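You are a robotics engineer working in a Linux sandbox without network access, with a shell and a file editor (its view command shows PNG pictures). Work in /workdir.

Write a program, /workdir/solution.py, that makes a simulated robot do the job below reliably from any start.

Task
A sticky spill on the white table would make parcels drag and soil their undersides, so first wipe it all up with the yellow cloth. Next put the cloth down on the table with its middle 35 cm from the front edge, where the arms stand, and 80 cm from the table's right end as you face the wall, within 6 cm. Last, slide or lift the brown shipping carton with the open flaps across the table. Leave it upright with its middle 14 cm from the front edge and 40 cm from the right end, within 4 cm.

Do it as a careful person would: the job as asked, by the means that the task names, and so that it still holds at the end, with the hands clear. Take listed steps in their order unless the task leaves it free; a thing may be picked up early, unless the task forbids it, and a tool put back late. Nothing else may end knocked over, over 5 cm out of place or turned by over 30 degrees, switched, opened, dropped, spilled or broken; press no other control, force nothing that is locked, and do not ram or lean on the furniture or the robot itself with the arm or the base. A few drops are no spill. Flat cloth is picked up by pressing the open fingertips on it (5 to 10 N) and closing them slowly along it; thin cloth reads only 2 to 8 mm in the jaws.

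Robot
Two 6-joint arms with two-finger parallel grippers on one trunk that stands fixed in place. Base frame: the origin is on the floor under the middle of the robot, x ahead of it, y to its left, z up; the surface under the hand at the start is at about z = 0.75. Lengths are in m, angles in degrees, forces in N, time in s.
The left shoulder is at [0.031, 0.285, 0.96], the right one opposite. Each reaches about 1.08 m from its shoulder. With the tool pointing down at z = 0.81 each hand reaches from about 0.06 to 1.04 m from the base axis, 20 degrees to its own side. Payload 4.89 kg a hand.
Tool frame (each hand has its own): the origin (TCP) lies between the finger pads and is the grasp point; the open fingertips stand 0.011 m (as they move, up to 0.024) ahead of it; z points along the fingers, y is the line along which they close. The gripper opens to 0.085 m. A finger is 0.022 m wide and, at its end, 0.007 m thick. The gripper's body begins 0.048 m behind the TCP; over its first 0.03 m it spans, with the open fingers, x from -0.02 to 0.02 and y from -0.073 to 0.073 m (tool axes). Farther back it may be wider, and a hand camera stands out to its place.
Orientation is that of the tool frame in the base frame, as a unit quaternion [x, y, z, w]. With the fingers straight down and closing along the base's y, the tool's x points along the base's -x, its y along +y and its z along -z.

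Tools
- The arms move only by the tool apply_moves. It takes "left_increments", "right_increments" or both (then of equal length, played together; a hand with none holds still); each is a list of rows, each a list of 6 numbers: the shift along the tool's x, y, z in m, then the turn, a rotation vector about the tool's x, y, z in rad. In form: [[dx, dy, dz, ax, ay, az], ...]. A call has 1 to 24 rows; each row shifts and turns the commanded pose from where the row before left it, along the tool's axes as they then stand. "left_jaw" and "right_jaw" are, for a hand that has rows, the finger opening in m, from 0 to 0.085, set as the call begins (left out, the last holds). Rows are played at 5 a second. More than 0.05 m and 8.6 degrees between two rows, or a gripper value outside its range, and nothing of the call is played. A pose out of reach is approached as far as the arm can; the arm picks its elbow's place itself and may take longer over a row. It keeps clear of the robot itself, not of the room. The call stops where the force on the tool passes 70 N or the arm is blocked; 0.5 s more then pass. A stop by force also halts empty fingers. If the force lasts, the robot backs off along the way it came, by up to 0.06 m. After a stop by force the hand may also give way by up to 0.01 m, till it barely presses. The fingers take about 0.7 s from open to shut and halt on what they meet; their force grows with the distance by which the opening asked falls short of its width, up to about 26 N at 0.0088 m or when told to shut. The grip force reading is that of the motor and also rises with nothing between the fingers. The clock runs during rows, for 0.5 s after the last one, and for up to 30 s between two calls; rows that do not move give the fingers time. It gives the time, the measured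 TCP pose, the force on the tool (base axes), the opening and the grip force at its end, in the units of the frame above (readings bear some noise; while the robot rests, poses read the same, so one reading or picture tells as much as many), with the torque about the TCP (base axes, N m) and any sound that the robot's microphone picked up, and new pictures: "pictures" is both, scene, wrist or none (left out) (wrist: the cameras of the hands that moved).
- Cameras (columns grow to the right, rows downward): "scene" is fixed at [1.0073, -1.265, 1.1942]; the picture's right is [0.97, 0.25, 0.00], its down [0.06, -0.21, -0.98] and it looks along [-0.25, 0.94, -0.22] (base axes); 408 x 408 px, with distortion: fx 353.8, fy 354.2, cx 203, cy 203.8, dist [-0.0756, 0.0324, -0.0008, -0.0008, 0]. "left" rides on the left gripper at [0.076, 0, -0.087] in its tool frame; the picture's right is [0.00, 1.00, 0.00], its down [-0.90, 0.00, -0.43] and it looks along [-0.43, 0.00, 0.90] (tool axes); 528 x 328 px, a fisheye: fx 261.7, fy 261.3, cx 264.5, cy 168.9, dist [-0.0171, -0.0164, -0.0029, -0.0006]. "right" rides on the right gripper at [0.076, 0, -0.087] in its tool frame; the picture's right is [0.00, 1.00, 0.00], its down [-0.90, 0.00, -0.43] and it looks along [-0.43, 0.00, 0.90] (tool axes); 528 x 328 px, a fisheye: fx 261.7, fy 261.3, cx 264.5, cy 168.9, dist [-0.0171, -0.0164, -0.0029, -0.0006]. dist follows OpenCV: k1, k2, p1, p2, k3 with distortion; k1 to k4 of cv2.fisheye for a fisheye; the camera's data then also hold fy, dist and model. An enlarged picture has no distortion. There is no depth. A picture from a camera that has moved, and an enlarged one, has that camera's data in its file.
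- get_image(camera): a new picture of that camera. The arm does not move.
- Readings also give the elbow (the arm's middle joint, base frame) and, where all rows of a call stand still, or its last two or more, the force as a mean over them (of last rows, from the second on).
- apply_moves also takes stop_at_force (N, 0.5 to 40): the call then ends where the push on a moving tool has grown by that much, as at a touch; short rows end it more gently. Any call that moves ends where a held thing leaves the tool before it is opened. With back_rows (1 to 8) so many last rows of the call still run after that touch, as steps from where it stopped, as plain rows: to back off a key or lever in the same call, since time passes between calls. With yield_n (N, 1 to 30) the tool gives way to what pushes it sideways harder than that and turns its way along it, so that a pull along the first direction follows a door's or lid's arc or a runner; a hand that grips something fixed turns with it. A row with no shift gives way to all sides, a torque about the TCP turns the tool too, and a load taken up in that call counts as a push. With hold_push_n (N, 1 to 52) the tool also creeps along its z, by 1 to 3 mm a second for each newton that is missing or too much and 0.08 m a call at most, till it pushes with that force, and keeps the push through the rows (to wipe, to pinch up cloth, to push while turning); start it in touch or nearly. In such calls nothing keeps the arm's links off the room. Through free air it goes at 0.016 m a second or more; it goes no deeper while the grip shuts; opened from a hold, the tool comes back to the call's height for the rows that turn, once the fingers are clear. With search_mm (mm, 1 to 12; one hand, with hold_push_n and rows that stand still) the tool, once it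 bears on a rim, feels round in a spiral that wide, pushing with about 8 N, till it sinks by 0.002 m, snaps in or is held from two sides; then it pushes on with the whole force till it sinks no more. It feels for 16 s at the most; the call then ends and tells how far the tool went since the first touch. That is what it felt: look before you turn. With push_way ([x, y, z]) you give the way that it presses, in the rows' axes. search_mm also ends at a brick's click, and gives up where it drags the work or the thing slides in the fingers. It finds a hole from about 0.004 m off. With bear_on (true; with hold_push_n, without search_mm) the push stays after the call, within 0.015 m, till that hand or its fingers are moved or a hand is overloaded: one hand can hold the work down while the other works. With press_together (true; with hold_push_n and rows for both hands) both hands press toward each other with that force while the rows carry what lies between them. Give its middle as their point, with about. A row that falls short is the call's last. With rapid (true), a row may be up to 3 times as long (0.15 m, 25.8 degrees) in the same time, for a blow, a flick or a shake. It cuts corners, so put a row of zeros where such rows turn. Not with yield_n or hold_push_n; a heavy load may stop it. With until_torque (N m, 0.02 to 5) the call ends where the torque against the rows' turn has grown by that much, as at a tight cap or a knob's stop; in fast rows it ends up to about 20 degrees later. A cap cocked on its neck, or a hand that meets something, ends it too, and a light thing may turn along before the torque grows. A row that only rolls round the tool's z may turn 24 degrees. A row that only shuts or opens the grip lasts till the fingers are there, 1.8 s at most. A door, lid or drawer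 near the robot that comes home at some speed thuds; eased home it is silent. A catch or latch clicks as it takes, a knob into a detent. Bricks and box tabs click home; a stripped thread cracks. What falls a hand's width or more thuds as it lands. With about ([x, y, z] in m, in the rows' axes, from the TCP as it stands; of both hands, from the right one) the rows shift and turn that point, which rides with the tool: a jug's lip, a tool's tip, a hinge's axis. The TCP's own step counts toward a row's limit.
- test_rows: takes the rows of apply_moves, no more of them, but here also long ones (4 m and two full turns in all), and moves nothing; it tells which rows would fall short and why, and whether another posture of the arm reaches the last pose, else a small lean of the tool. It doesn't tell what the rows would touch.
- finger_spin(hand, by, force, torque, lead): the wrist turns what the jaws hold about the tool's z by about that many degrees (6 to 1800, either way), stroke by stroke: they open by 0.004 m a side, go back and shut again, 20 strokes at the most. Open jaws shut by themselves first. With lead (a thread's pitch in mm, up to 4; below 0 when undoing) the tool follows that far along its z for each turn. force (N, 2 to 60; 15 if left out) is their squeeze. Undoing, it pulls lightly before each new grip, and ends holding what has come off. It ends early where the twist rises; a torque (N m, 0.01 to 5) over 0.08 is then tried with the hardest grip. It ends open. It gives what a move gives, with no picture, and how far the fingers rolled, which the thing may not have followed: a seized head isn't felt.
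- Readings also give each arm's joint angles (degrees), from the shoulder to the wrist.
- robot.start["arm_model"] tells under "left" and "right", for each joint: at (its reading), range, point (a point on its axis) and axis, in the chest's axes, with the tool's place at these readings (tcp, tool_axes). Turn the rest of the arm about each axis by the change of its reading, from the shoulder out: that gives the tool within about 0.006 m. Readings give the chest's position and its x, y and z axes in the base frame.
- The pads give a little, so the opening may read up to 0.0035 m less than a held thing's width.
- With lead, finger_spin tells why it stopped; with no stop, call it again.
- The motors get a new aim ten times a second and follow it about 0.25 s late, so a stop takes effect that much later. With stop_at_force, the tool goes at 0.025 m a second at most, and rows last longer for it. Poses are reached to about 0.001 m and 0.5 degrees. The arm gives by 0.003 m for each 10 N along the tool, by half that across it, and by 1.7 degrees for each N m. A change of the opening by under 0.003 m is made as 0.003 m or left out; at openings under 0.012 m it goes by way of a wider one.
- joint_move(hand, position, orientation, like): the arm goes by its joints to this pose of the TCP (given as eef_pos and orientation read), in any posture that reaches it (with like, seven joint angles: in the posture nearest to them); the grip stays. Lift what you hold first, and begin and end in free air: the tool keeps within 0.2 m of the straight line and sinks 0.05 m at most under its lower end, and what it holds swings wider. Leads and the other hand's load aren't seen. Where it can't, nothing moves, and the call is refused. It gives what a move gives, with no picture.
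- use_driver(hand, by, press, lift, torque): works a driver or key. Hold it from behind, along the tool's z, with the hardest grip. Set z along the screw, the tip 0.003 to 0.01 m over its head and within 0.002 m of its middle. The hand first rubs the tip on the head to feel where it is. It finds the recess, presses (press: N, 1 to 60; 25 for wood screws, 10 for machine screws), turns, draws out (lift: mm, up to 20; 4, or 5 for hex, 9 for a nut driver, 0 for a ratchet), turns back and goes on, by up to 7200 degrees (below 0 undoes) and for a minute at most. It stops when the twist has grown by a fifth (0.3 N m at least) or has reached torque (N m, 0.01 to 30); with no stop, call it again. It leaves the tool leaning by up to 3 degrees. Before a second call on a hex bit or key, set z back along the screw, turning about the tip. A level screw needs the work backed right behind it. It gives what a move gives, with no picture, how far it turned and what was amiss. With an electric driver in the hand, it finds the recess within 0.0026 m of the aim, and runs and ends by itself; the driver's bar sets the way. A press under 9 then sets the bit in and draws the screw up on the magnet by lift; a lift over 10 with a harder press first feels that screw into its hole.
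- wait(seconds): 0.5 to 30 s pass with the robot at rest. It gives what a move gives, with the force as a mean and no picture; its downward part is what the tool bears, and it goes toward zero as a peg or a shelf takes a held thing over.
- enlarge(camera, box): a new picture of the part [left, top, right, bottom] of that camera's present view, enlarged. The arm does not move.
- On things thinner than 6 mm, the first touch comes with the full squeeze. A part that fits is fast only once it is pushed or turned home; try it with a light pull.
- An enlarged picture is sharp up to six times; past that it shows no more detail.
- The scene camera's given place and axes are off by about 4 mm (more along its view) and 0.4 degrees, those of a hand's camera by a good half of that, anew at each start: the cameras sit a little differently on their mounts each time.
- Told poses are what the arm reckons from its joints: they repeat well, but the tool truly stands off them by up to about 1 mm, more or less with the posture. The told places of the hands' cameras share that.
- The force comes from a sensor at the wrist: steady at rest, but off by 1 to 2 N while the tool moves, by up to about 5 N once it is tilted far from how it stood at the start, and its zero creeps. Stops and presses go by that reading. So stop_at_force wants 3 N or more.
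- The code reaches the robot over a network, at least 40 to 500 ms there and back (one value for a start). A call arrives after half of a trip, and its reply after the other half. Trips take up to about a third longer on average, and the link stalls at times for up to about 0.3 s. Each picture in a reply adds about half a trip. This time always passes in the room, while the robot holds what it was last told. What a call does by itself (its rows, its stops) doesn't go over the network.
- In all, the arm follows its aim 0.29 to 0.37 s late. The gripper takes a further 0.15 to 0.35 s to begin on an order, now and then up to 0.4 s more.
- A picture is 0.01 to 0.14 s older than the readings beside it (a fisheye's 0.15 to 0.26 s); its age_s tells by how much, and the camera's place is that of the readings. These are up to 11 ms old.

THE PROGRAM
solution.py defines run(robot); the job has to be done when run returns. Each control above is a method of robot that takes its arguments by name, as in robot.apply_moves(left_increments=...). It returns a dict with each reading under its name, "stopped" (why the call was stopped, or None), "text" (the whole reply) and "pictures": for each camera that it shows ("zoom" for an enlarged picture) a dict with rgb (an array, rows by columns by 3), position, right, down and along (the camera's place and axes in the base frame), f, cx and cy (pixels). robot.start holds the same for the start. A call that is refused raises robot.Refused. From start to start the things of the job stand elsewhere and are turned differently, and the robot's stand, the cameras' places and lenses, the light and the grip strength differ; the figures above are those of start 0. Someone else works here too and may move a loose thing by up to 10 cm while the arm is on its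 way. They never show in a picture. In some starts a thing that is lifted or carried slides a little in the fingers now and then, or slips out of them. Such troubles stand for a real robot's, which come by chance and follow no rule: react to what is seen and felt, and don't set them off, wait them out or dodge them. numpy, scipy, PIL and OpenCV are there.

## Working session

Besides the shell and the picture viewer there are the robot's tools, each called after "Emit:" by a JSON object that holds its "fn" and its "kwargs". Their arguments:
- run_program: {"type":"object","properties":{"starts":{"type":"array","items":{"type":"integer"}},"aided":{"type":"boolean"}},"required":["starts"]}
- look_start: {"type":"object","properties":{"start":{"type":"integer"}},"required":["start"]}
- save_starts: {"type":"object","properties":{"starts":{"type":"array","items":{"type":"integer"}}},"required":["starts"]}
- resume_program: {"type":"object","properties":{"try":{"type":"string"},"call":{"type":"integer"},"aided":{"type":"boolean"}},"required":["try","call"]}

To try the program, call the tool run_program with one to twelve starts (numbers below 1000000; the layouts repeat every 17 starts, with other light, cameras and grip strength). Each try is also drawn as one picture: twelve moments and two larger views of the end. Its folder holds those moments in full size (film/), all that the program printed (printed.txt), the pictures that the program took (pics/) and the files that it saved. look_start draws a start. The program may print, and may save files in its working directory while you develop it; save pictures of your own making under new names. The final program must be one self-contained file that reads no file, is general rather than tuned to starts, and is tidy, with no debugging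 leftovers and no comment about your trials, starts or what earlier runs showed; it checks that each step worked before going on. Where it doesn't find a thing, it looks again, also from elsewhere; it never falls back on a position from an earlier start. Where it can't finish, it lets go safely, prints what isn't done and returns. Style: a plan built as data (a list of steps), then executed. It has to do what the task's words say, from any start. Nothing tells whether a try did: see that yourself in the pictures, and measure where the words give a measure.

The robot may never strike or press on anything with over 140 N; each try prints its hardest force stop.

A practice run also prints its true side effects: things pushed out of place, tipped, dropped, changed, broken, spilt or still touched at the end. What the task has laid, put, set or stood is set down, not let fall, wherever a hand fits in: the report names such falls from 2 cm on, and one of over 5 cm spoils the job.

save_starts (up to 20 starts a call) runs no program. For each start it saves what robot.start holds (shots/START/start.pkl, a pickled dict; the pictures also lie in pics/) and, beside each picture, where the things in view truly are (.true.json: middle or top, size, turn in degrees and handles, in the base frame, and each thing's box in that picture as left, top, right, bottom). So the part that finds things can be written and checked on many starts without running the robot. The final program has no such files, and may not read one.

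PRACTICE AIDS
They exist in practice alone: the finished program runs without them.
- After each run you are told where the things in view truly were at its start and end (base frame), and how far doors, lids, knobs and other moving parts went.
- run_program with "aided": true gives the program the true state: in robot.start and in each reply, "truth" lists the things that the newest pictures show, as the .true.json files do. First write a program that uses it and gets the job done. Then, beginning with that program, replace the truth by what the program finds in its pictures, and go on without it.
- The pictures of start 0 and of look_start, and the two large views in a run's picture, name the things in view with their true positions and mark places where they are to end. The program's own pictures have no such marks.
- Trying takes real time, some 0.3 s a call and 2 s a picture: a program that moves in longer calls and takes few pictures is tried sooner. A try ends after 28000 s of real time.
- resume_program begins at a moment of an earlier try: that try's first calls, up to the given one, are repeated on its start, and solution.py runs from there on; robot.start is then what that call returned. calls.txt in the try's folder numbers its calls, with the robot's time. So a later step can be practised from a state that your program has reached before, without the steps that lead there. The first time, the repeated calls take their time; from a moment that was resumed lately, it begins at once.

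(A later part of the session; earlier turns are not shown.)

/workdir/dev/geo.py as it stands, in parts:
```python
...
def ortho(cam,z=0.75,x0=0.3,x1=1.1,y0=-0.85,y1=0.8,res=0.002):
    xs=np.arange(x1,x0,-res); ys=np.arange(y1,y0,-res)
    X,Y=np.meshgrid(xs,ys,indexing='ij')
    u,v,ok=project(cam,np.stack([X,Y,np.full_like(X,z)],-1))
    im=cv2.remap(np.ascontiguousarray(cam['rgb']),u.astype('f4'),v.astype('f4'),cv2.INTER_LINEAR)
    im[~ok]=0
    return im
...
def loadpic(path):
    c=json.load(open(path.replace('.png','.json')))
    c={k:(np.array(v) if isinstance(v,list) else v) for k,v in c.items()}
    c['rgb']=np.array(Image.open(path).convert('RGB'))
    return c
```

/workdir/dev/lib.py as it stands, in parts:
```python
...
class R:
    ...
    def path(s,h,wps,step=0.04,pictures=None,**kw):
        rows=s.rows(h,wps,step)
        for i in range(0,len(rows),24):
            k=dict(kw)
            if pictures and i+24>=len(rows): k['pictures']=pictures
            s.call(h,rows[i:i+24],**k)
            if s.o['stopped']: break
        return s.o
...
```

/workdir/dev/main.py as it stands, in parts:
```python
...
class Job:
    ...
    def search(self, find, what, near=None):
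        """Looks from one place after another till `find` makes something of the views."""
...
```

View /workdir/runs/010_start10/film.png

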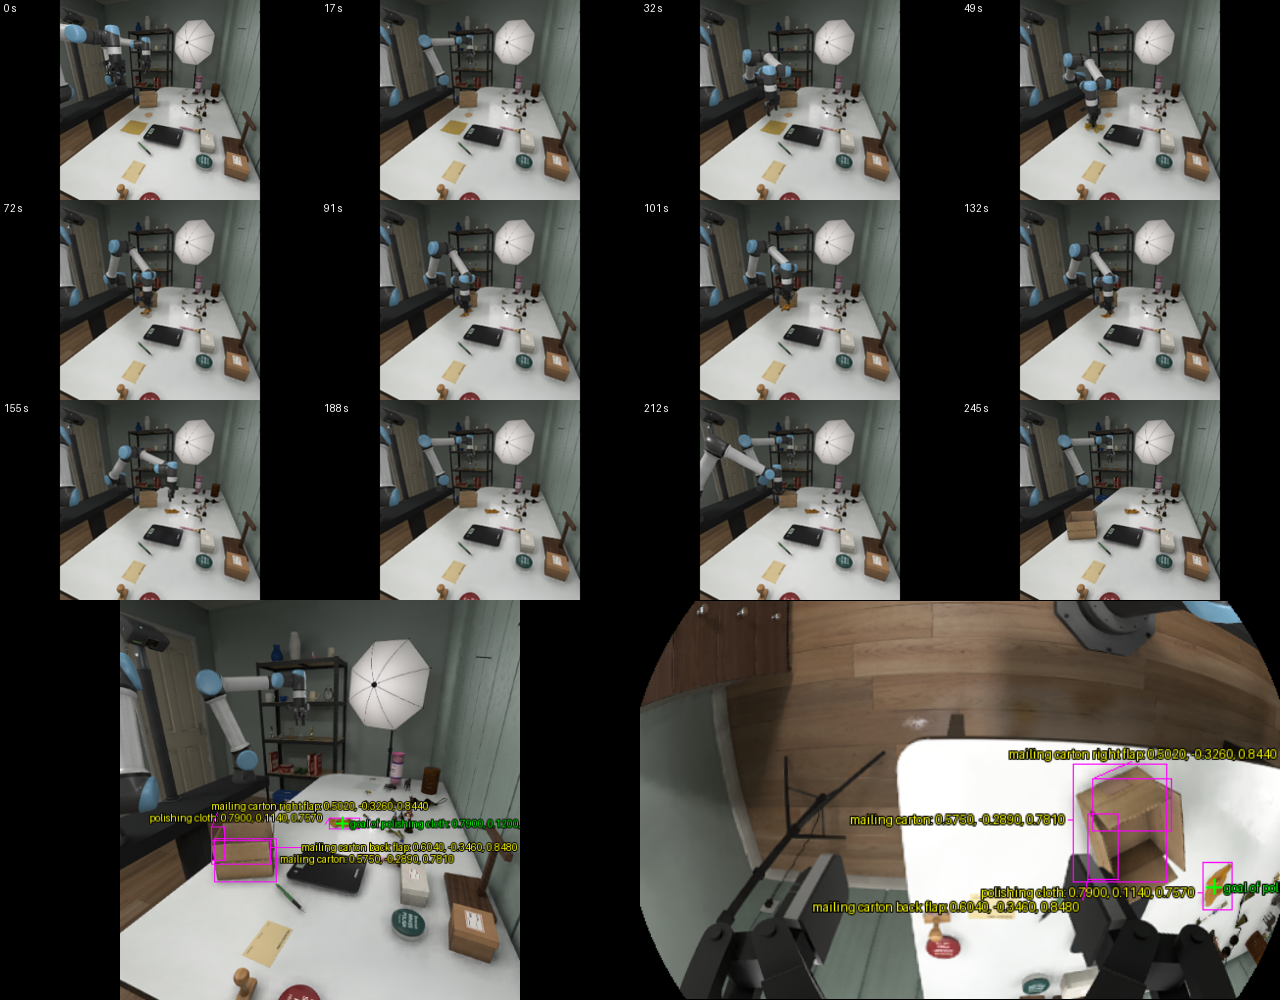

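```bash
cd /workdir && ls runs/010_start3/film; cat dev/o2.py; cat dev/geo.py; cat runs/010_start3/pics/086_right.json; grep -v TRUE runs/010_start3/log.txt | cut -c1-200
```

```text
00_0s.png
01_16s.png
02_35s.png
03_48s.png
04_69s.png
05_88s.png
06_105s.png
07_135s.png
08_160s.png
09_180s.png
10_214s.png
11_251s.png
import sys,glob; sys.path.insert(0,'dev')
from geo import *
fs=sys.argv[1:]
ims=[]
for f in fs:
    c=loadpic(f)
    im=ortho(c,x0=0.45,x1=0.68,y0=-0.17,y1=0.07,res=0.0006)
    med=np.median(im[im.sum(2)>0],axis=0)
    im=np.clip((im.astype(float)-med)*3+170,0,255).astype('u1')
    cv2.putText(im,f.split('/')[-1],(2,12),0,0.4,(255,0,0)); ims.append(im)
while len(ims)%4: ims.append(ims[0]*0)
Image.fromarray(np.vstack([np.hstack(ims[i:i+4]) for i in range(0,len(ims),4)])).save('dev/o.png')
import pickle, json, numpy as np, cv2
from PIL import Image
def project(cam, pts):
    d=np.asarray(pts,float)-cam['position']
    x,y,z=d@cam['right'],d@cam['down'],d@cam['along']
    k=cam.get('dist'); m=cam.get('model')
    if m=='fisheye':
        r=np.hypot(x,y); t=np.arctan2(r,z); t2=t*t
        td=t*(1+t2*(k[0]+t2*(k[1]+t2*(k[2]+t2*k[3]))))
        s=td/np.maximum(r,1e-9); a,b=x*s,y*s; ok=t<1.15
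    else:
        zz=np.maximum(z,1e-6); a,b=x/zz,y/zz; r2=a*a+b*b; ok=(z>0.01)&(r2<1.0)
        if m=='radial':
            g=1+r2*(k[0]+r2*(k[1]+r2*k[4]))
            a,b=a*g+2*k[2]*a*b+k[3]*(r2+2*a*a), b*g+k[2]*(r2+2*b*b)+2*k[3]*a*b
    u=cam['cx']+cam['f']*a; v=cam['cy']+cam.get('fy',cam['f'])*b
    h,w=cam['rgb'].shape[:2]
    return u,v,ok&(u>=0)&(u<=w-1)&(v>=0)&(v<=h-1)
def ortho(cam,z=0.75,x0=0.3,x1=1.1,y0=-0.85,y1=0.8,res=0.002):
    xs=np.arange(x1,x0,-res); ys=np.arange(y1,y0,-res)
    X,Y=np.meshgrid(xs,ys,indexing='ij')
    u,v,ok=project(cam,np.stack([X,Y,np.full_like(X,z)],-1))
    im=cv2.remap(np.ascontiguousarray(cam['rgb']),u.astype('f4'),v.astype('f4'),cv2.INTER_LINEAR)
    im[~ok]=0
    return im
def load(s): return pickle.load(open(f'/workdir/shots/{s}/start.pkl','rb'))
def truth(s):
    th={}
    for c in ('scene','left','right'):
        for t in json.load(open(f'/workdir/shots/{s}/pics/000_{c}.true.json'))['things']: th[t['name']]=t
    return th
def loadpic(path):
    c=json.load(open(path.replace('.png','.json')))
    c={k:(np.array(v) if isinstance(v,list) else v) for k,v in c.items()}
    c['rgb']=np.array(Image.open(path).convert('RGB'))
    return c
{"position": [0.5982, -0.0538, 1.0976], "right": [0.0004, 1.0, -0.0011], "down": [0.9031, 0.0001, 0.4294], "along": [0.4293, -0.0011, -0.9031], "f": 261.7, "cx": 264.5, "cy": 168.9, "fy": 261.3, "dist": [-0.0171, -0.0164, -0.0029, -0.0006], "model": "fisheye", "age_s": 0.252}   #1 t1.7 left n5 {} [0.5001, 0.2798, 1.1389] F [0.3, 0.0, -0.9] w 0.0852  
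   #2 t3.3 right n4 {} [0.5002, -0.3501, 1.1396] F [-0.3, 0.8, -1.3] w 0.0852  
   #3 t4.3 left n1 {'pictures': 'wrist'} [0.4997, 0.2797, 1.1392] F [-0.2, 0.0, -0.1] w 0.0852  
   #4 t5.6 right n1 {'pictures': 'wrist'} [0.4994, -0.3497, 1.1404] F [-0.8, 0.5, -1.0] w 0.0852  
   #5 t8.2 right n7 {} [0.4002, -0.5805, 1.1401] F [-0.1, 0.7, -0.7] w 0.0852  
   #6 t10.8 left n9 {} [0.7747, 0.0926, 1.1418] F [0.2, 0.2, 0.5] w 0.0852  
   #7 t11.9 left n1 {'pictures': 'wrist'} [0.7756, 0.0928, 1.1407] F [0.0, 0.7, -0.3] w 0.0852  
>> table corner [ 0.486 -0.735], cloth [ 0.653 -0.254], spill [ 0.67  -0.052], carton [ 0.582  0.187 74.   ]
>> find the things: done
   #8 t16.1 left n16 {} [0.3985, 0.5797, 1.1405] F [0.4, -0.2, 0.1] w 0.0852  
   #9 t19.3 right n11 {} [0.6517, -0.2526, 1.139] F [0.1, -0.1, -0.9] w 0.0852  
   #10 t20.4 right n1 {'pictures': 'wrist'} [0.6512, -0.2525, 1.1395] F [-0.1, 0.5, -0.9] w 0.0852  
   #11 t23.6 right n11 {} [0.3982, -0.5794, 1.1392] F [0.6, 0.3, -0.2] w 0.0852  
   #12 t29.4 left n24 {} [0.6535, -0.2553, 0.8738] F [0.3, 0.2, -0.7] w 0.0852  
   #13 t30.4 left n1 {'pictures': 'wrist'} [0.6535, -0.255, 0.8742] F [0.0, 0.1, -0.4] w 0.0852  
   #14 t32.4 left n5 {} [0.6529, -0.2549, 0.7865] F [0.3, 0.1, 0.5] w 0.0852  
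   #15 t34.7 left n10 {'stop_at_force': 4.0} [0.6535, -0.255, 0.7623] F [0.5, 0.3, 1.2] w 0.0852 stopped in row 7 (left hand): the force on the tool changed by as much as was asked; the commanded pose
   #16 t35.7 left n1 {'pictures': 'wrist'} [0.6534, -0.255, 0.7623] F [0.8, 0.1, 0.8] w 0.0852  
   #17 t37.3 left n3 {'hold_push_n': 7.0} [0.6537, -0.2552, 0.762] F [-0.3, 0.9, 7.0] w 0.0856  
   #18 t39.3 left n2 {'hold_push_n': 7.0, 'left_jaw': 0.07} [0.6542, -0.2554, 0.7674] F [0.6, -0.6, 7.2] w 0.0701  
   #19 t42.3 left n2 {'hold_push_n': 7.0, 'left_jaw': 0.055} [0.6539, -0.255, 0.7719] F [-0.6, 1.0, 8.1] w 0.0524  
   #20 t43.9 left n2 {'hold_push_n': 7.0, 'left_jaw': 0.04} [0.6542, -0.2551, 0.7739] F [1.3, -0.9, 8.6] w 0.0379  
   #21 t45.8 left n2 {'hold_push_n': 7.0, 'left_jaw': 0.025} [0.654, -0.2547, 0.7752] F [1.2, 0.3, 6.9] w 0.0244  
   #22 t47.8 left n2 {'hold_push_n': 7.0, 'left_jaw': 0.01} [0.6538, -0.2551, 0.7755] F [-0.1, 1.1, 7.3] w 0.0096  
   #23 t53.8 left n2 {'hold_push_n': 7.0, 'left_jaw': 0.0} [0.6538, -0.2551, 0.7754] F [-0.6, 0.6, 7.3] w 0.0032  
   #24 t55.7 left n5 {} [0.6537, -0.2544, 0.8714] F [0.3, 0.2, -0.3] w 0.0032  
>> pick up the cloth: done
   #25 t56.7 left n1 {} [0.6536, -0.2546, 0.8752] F [0.8, 0.7, -0.2] w 0.0032  
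   #26 t60.3 left n14 {} [0.6693, -0.0518, 0.8748] F [0.5, -0.1, 0.0] w 0.0032  
   #27 t62.0 left n4 {} [0.6691, -0.0517, 0.7988] F [0.5, -0.3, 0.4] w 0.0032  
   #28 t63.7 left n9 {'stop_at_force': 4.0} [0.6698, -0.0524, 0.7831] F [0.4, 0.3, 0.1] w 0.0032 stopped in row 5 (left hand): the force on the tool changed by as much as was asked; the commanded pose
   #29 t69.3 left n24 {'hold_push_n': 8.0} [0.6698, -0.0522, 0.7775] F [-1.0, 1.0, 7.3] w 0.0032  
   #30 t71.2 left n5 {} [0.6694, -0.052, 0.8716] F [0.7, 0.0, -1.1] w 0.0032  
   #31 t72.9 left n4 {} [0.6561, -0.0057, 0.8745] F [0.6, -0.2, -0.4] w 0.0032  
   #32 t74.5 left n4 {} [0.6558, -0.0059, 0.7991] F [0.2, 0.1, 1.4] w 0.0032  
   #33 t76.7 left n10 {'stop_at_force': 4.0} [0.6565, -0.0063, 0.7781] F [-0.2, 0.4, 2.1] w 0.0032 stopped in row 7 (left hand): the force on the tool changed by as much as was asked; the commanded po
   #34 t82.3 left n24 {'hold_push_n': 8.0} [0.725, -0.0689, 0.7776] F [-0.6, -2.6, 8.5] w 0.0032  
   #35 t87.9 left n24 {'hold_push_n': 8.0} [0.6409, -0.089, 0.7772] F [-1.3, 2.4, 8.4] w 0.0032  
   #36 t93.5 left n24 {'hold_push_n': 8.0} [0.6413, -0.0409, 0.7777] F [1.8, 2.9, 7.5] w 0.0032  
   #37 t99.2 left n24 {'hold_push_n': 8.0} [0.6618, -0.0703, 0.7776] F [-1.7, 2.8, 9.4] w 0.0032  
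   #38 t102.0 left n10 {'hold_push_n': 8.0} [0.6708, -0.059, 0.7775] F [-1.1, 3.0, 9.1] w 0.0032  
   #39 t103.8 left n5 {} [0.6706, -0.0592, 0.8715] F [0.2, 0.0, -0.7] w 0.0032  
   #40 t105.5 left n4 {} [0.6566, -0.0057, 0.8753] F [0.1, -0.7, -0.3] w 0.0032  
   #41 t107.1 left n4 {} [0.6562, -0.0056, 0.7983] F [0.2, -0.2, 0.2] w 0.0032  
   #42 t109.2 left n9 {'stop_at_force': 4.0} [0.6565, -0.0056, 0.7785] F [-0.3, -0.2, 1.8] w 0.0032 stopped in row 6 (left hand): the force on the tool changed by as much as was asked; the commanded p
   #43 t114.8 left n24 {'hold_push_n': 8.0} [0.6471, -0.0992, 0.7779] F [3.0, -0.8, 7.6] w 0.0032  
   #44 t120.5 left n24 {'hold_push_n': 8.0} [0.7235, -0.0574, 0.7776] F [0.3, 3.0, 7.1] w 0.0032  
   #45 t126.1 left n24 {'hold_push_n': 8.0} [0.6899, -0.0221, 0.7778] F [-2.3, 1.1, 9.2] w 0.0032  
   #46 t131.7 left n24 {'hold_push_n': 8.0} [0.6949, -0.0573, 0.7777] F [0.6, 2.7, 8.2] w 0.0032  
   #47 t134.6 left n10 {'hold_push_n': 8.0} [0.6808, -0.0553, 0.7776] F [0.3, 3.5, 8.6] w 0.0032  
   #48 t136.4 left n5 {} [0.6804, -0.0558, 0.8718] F [0.4, 0.2, -0.8] w 0.0032  
   #49 t139.8 left n12 {} [0.6742, -0.2347, 0.8752] F [0.0, 0.6, -0.4] w 0.0032  
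   #50 t140.8 left n1 {'pictures': 'wrist'} [0.6744, -0.2346, 0.8752] F [0.3, 0.6, -0.5] w 0.0032  
>> stains left: 0.0 cm2
>> wipe up the spill: done
   #51 t142.1 left n1 {} [0.6747, -0.2348, 0.8754] F [0.1, 0.2, -0.6] w 0.0032  
   #52 t147.6 left n23 {} [0.837, 0.0645, 0.8736] F [-0.1, -0.4, -0.4] w 0.0032  
   #53 t149.9 left n7 {} [0.8372, 0.0646, 0.799] F [0.3, 0.2, 0.4] w 0.0032  
   #54 t151.7 left n5 {'stop_at_force': 4.0} [0.8375, 0.0645, 0.7799] F [-0.3, -0.3, 2.8] w 0.0032  
   #55 t153.6 left n3 {'left_jaw': 0.03} [0.8376, 0.0646, 0.7789] F [-0.3, -0.1, 0.2] w 0.03  
   #56 t155.8 left n3 {'left_jaw': 0.085} [0.8376, 0.0646, 0.7789] F [-0.4, -0.1, 0.2] w 0.0852  
   #57 t157.6 left n5 {} [0.8369, 0.0645, 0.8747] F [0.6, 0.3, -0.4] w 0.0852  
   #58 t160.1 left n8 {} [0.779, 0.0905, 1.1392] F [0.9, 0.1, -0.6] w 0.0852  
   #59 t161.1 left n1 {'pictures': 'wrist'} [0.7791, 0.0908, 1.1395] F [0.5, 0.1, 0.2] w 0.0852  
>> cloth at [0.345 0.814] from the front edge and right end
>> put the cloth down: done
   #60 t165.3 left n16 {} [0.3997, 0.5794, 1.1386] F [0.9, 0.1, 0.0] w 0.0852  
   #61 t170.1 right n16 {} [0.6741, -0.0553, 1.0099] F [-0.5, -0.1, -0.6] w 0.0852  
   #62 t172.0 right n1 {'pictures': 'wrist'} [0.6741, -0.0554, 1.0099] F [-0.6, -0.1, -0.2] w 0.0852  
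>> stains left: 0.0 cm2
>> see that the table is clean: done
   #63 t176.2 right n16 {} [0.4, -0.5792, 1.1382] F [-0.2, 0.5, -1.0] w 0.0852  
   #64 t180.0 left n11 {} [0.5836, 0.1879, 1.1391] F [0.4, 0.3, 0.3] w 0.0852  
   #65 t181.9 left n1 {'pictures': 'wrist'} [0.5832, 0.1877, 1.1395] F [0.4, 0.1, -0.1] w 0.0852  
   #66 t185.2 left n11 {} [0.402, 0.5806, 1.1379] F [0.8, -0.8, 0.3] w 0.0852  
   #67 t188.7 right n9 {} [0.6279, -0.3366, 1.1415] F [-0.3, 0.4, -0.3] w 0.0852  
   #68 t190.6 right n1 {'pictures': 'wrist'} [0.628, -0.3352, 1.1417] F [0.1, 0.0, -0.1] w 0.0852  
   #69 t193.4 right n9 {} [0.4001, -0.5804, 1.1404] F [0.3, 0.3, -1.3] w 0.0852  
   #70 t197.2 left n11 {} [0.5882, 0.189, 1.1401] F [0.2, 0.6, -0.3] w 0.0852  
   #71 t199.1 left n1 {'pictures': 'wrist'} [0.5881, 0.189, 1.1401] F [0.2, 0.6, 0.0] w 0.0852  
   #72 t202.3 left n11 {} [0.3991, 0.5792, 1.1412] F [0.7, -0.2, -0.1] w 0.0852  
   #73 t207.3 right n21 {} [0.5573, 0.1132, 0.9039] F [-0.5, 0.3, -0.1] w 0.0852  
   #74 t208.3 right n1 {'pictures': 'wrist'} [0.5574, 0.1128, 0.904] F [-0.1, 0.2, -0.4] w 0.0852  
   #75 t211.8 right n12 {'stop_at_force': 4.0} [0.5573, 0.113, 0.847] F [0.5, 0.1, -1.4] w 0.0852  
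   #76 t213.6 right n2 {'right_jaw': 0.05} [0.5574, 0.1128, 0.8461] F [-0.1, 0.3, -0.4] w 0.0499  
   #77 t215.7 right n2 {'right_jaw': 0.025} [0.5574, 0.1129, 0.8461] F [0.4, 0.4, -0.4] w 0.0252  
   #78 t217.3 right n2 {'right_jaw': 0.012} [0.5574, 0.1129, 0.8461] F [0.3, 0.2, -0.2] w 0.012  
   #79 t218.9 right n2 {'right_jaw': 0.0} [0.5574, 0.1128, 0.8461] F [0.3, 0.1, -0.8] w 0.0029  
   #80 t224.6 right n24 {} [0.5815, -0.1722, 0.8468] F [-0.2, 0.1, -0.7] w 0.0029  
   #81 t229.4 right n20 {} [0.5987, -0.4102, 0.8473] F [0.0, 0.8, -0.8] w 0.0029  
   #82 t231.4 right n3 {'right_jaw': 0.03} [0.5987, -0.4101, 0.8473] F [-0.2, 0.9, -0.6] w 0.03  
   #83 t233.4 right n3 {'right_jaw': 0.085} [0.5987, -0.4101, 0.8472] F [0.1, 0.9, -0.8] w 0.0852  
   #84 t234.8 right n3 {} [0.5989, -0.41, 0.9068] F [0.2, -0.1, -1.5] w 0.0852  
   #85 t237.3 right n8 {} [0.6271, -0.3353, 1.1403] F [0.1, -0.1, -1.2] w 0.0852  
   #86 t238.3 right n1 {'pictures': 'wrist'} [0.6273, -0.3355, 1.1405] F [0.1, 0.7, -1.1] w 0.0852  
>> carton at [0.148 0.405] from the front edge and right end
>> slide the carton: done
   #87 t241.3 right n9 {} [0.3997, -0.5804, 1.1406] F [0.9, 0.3, -0.6] w 0.0852  
   #88 t245.4 left n16 {} [0.7784, 0.1001, 1.1414] F [0.5, 0.5, -1.0] w 0.0852  
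   #89 t246.4 left n1 {'pictures': 'wrist'} [0.7778, 0.1011, 1.1415] F [0.2, 0.4, 0.1] w 0.0852  
>> cloth at [0.345 0.813] from the front edge and right end
>> see that the cloth is still in place: done
   #90 t250.6 left n16 {} [0.3995, 0.5793, 1.1402] F [0.2, 0.1, 0.0] w 0.0852  
>> clear the hands: done
>> The job is done.
```

```bash
cd /workdir && cat > dev/ba.py <<'E'
# before/after stretched ortho around the spill for each run dir -> dev/o.png
import sys,glob,re; sys.path.insert(0,'dev')
from geo import *
tiles=[]
for d in sys.argv[1:]:
    t=open(d+'/printed.txt').read()
    m=re.search(r'spill \[\s*(\S+)\s+(\S+?)\s*\]',t); sx,sy=float(m[1]),float(m[2])
    fs=sorted(f for f in glob.glob(d+'/pics/*.png') if 'scene' not in f and not f.split('/')[-1].startswith('000'))
    cs=[(f,loadpic(f)) for f in fs]
    before=min(cs[:2],key=lambda fc:abs(fc[1]['position'][1]-sy))
    after=[fc for fc in cs if abs(fc[1]['position'][2]-1.097)<0.01] or [cs[-1]]
    row=[]
    for f,c in (before,after[-1]):
        im=ortho(c,x0=sx-0.125,x1=sx+0.125,y0=sy-0.13,y1=sy+0.13,res=0.001)[:250,:260]
        med=np.median(im[im.sum(2)>0],axis=0)
        im=np.clip((im.astype(float)-med)*3+170,0,255).astype('u1')
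        cv2.putText(im,d.split('/')[-1][4:]+' '+f.split('/')[-1][:5]+' %d'%med.mean(),(2,12),0,0.4,(255,0,0)); row.append(im)
    tiles.append(np.hstack(row))
while len(tiles)%3: tiles.append(tiles[0]*0)
Image.fromarray(np.vstack([np.hstack(tiles[i:i+3]) for i in range(0,len(tiles),3)])).save('dev/o.png')
E
python dev/ba.py runs/010_start* runs/009_start*
```

```text
(no output)
```

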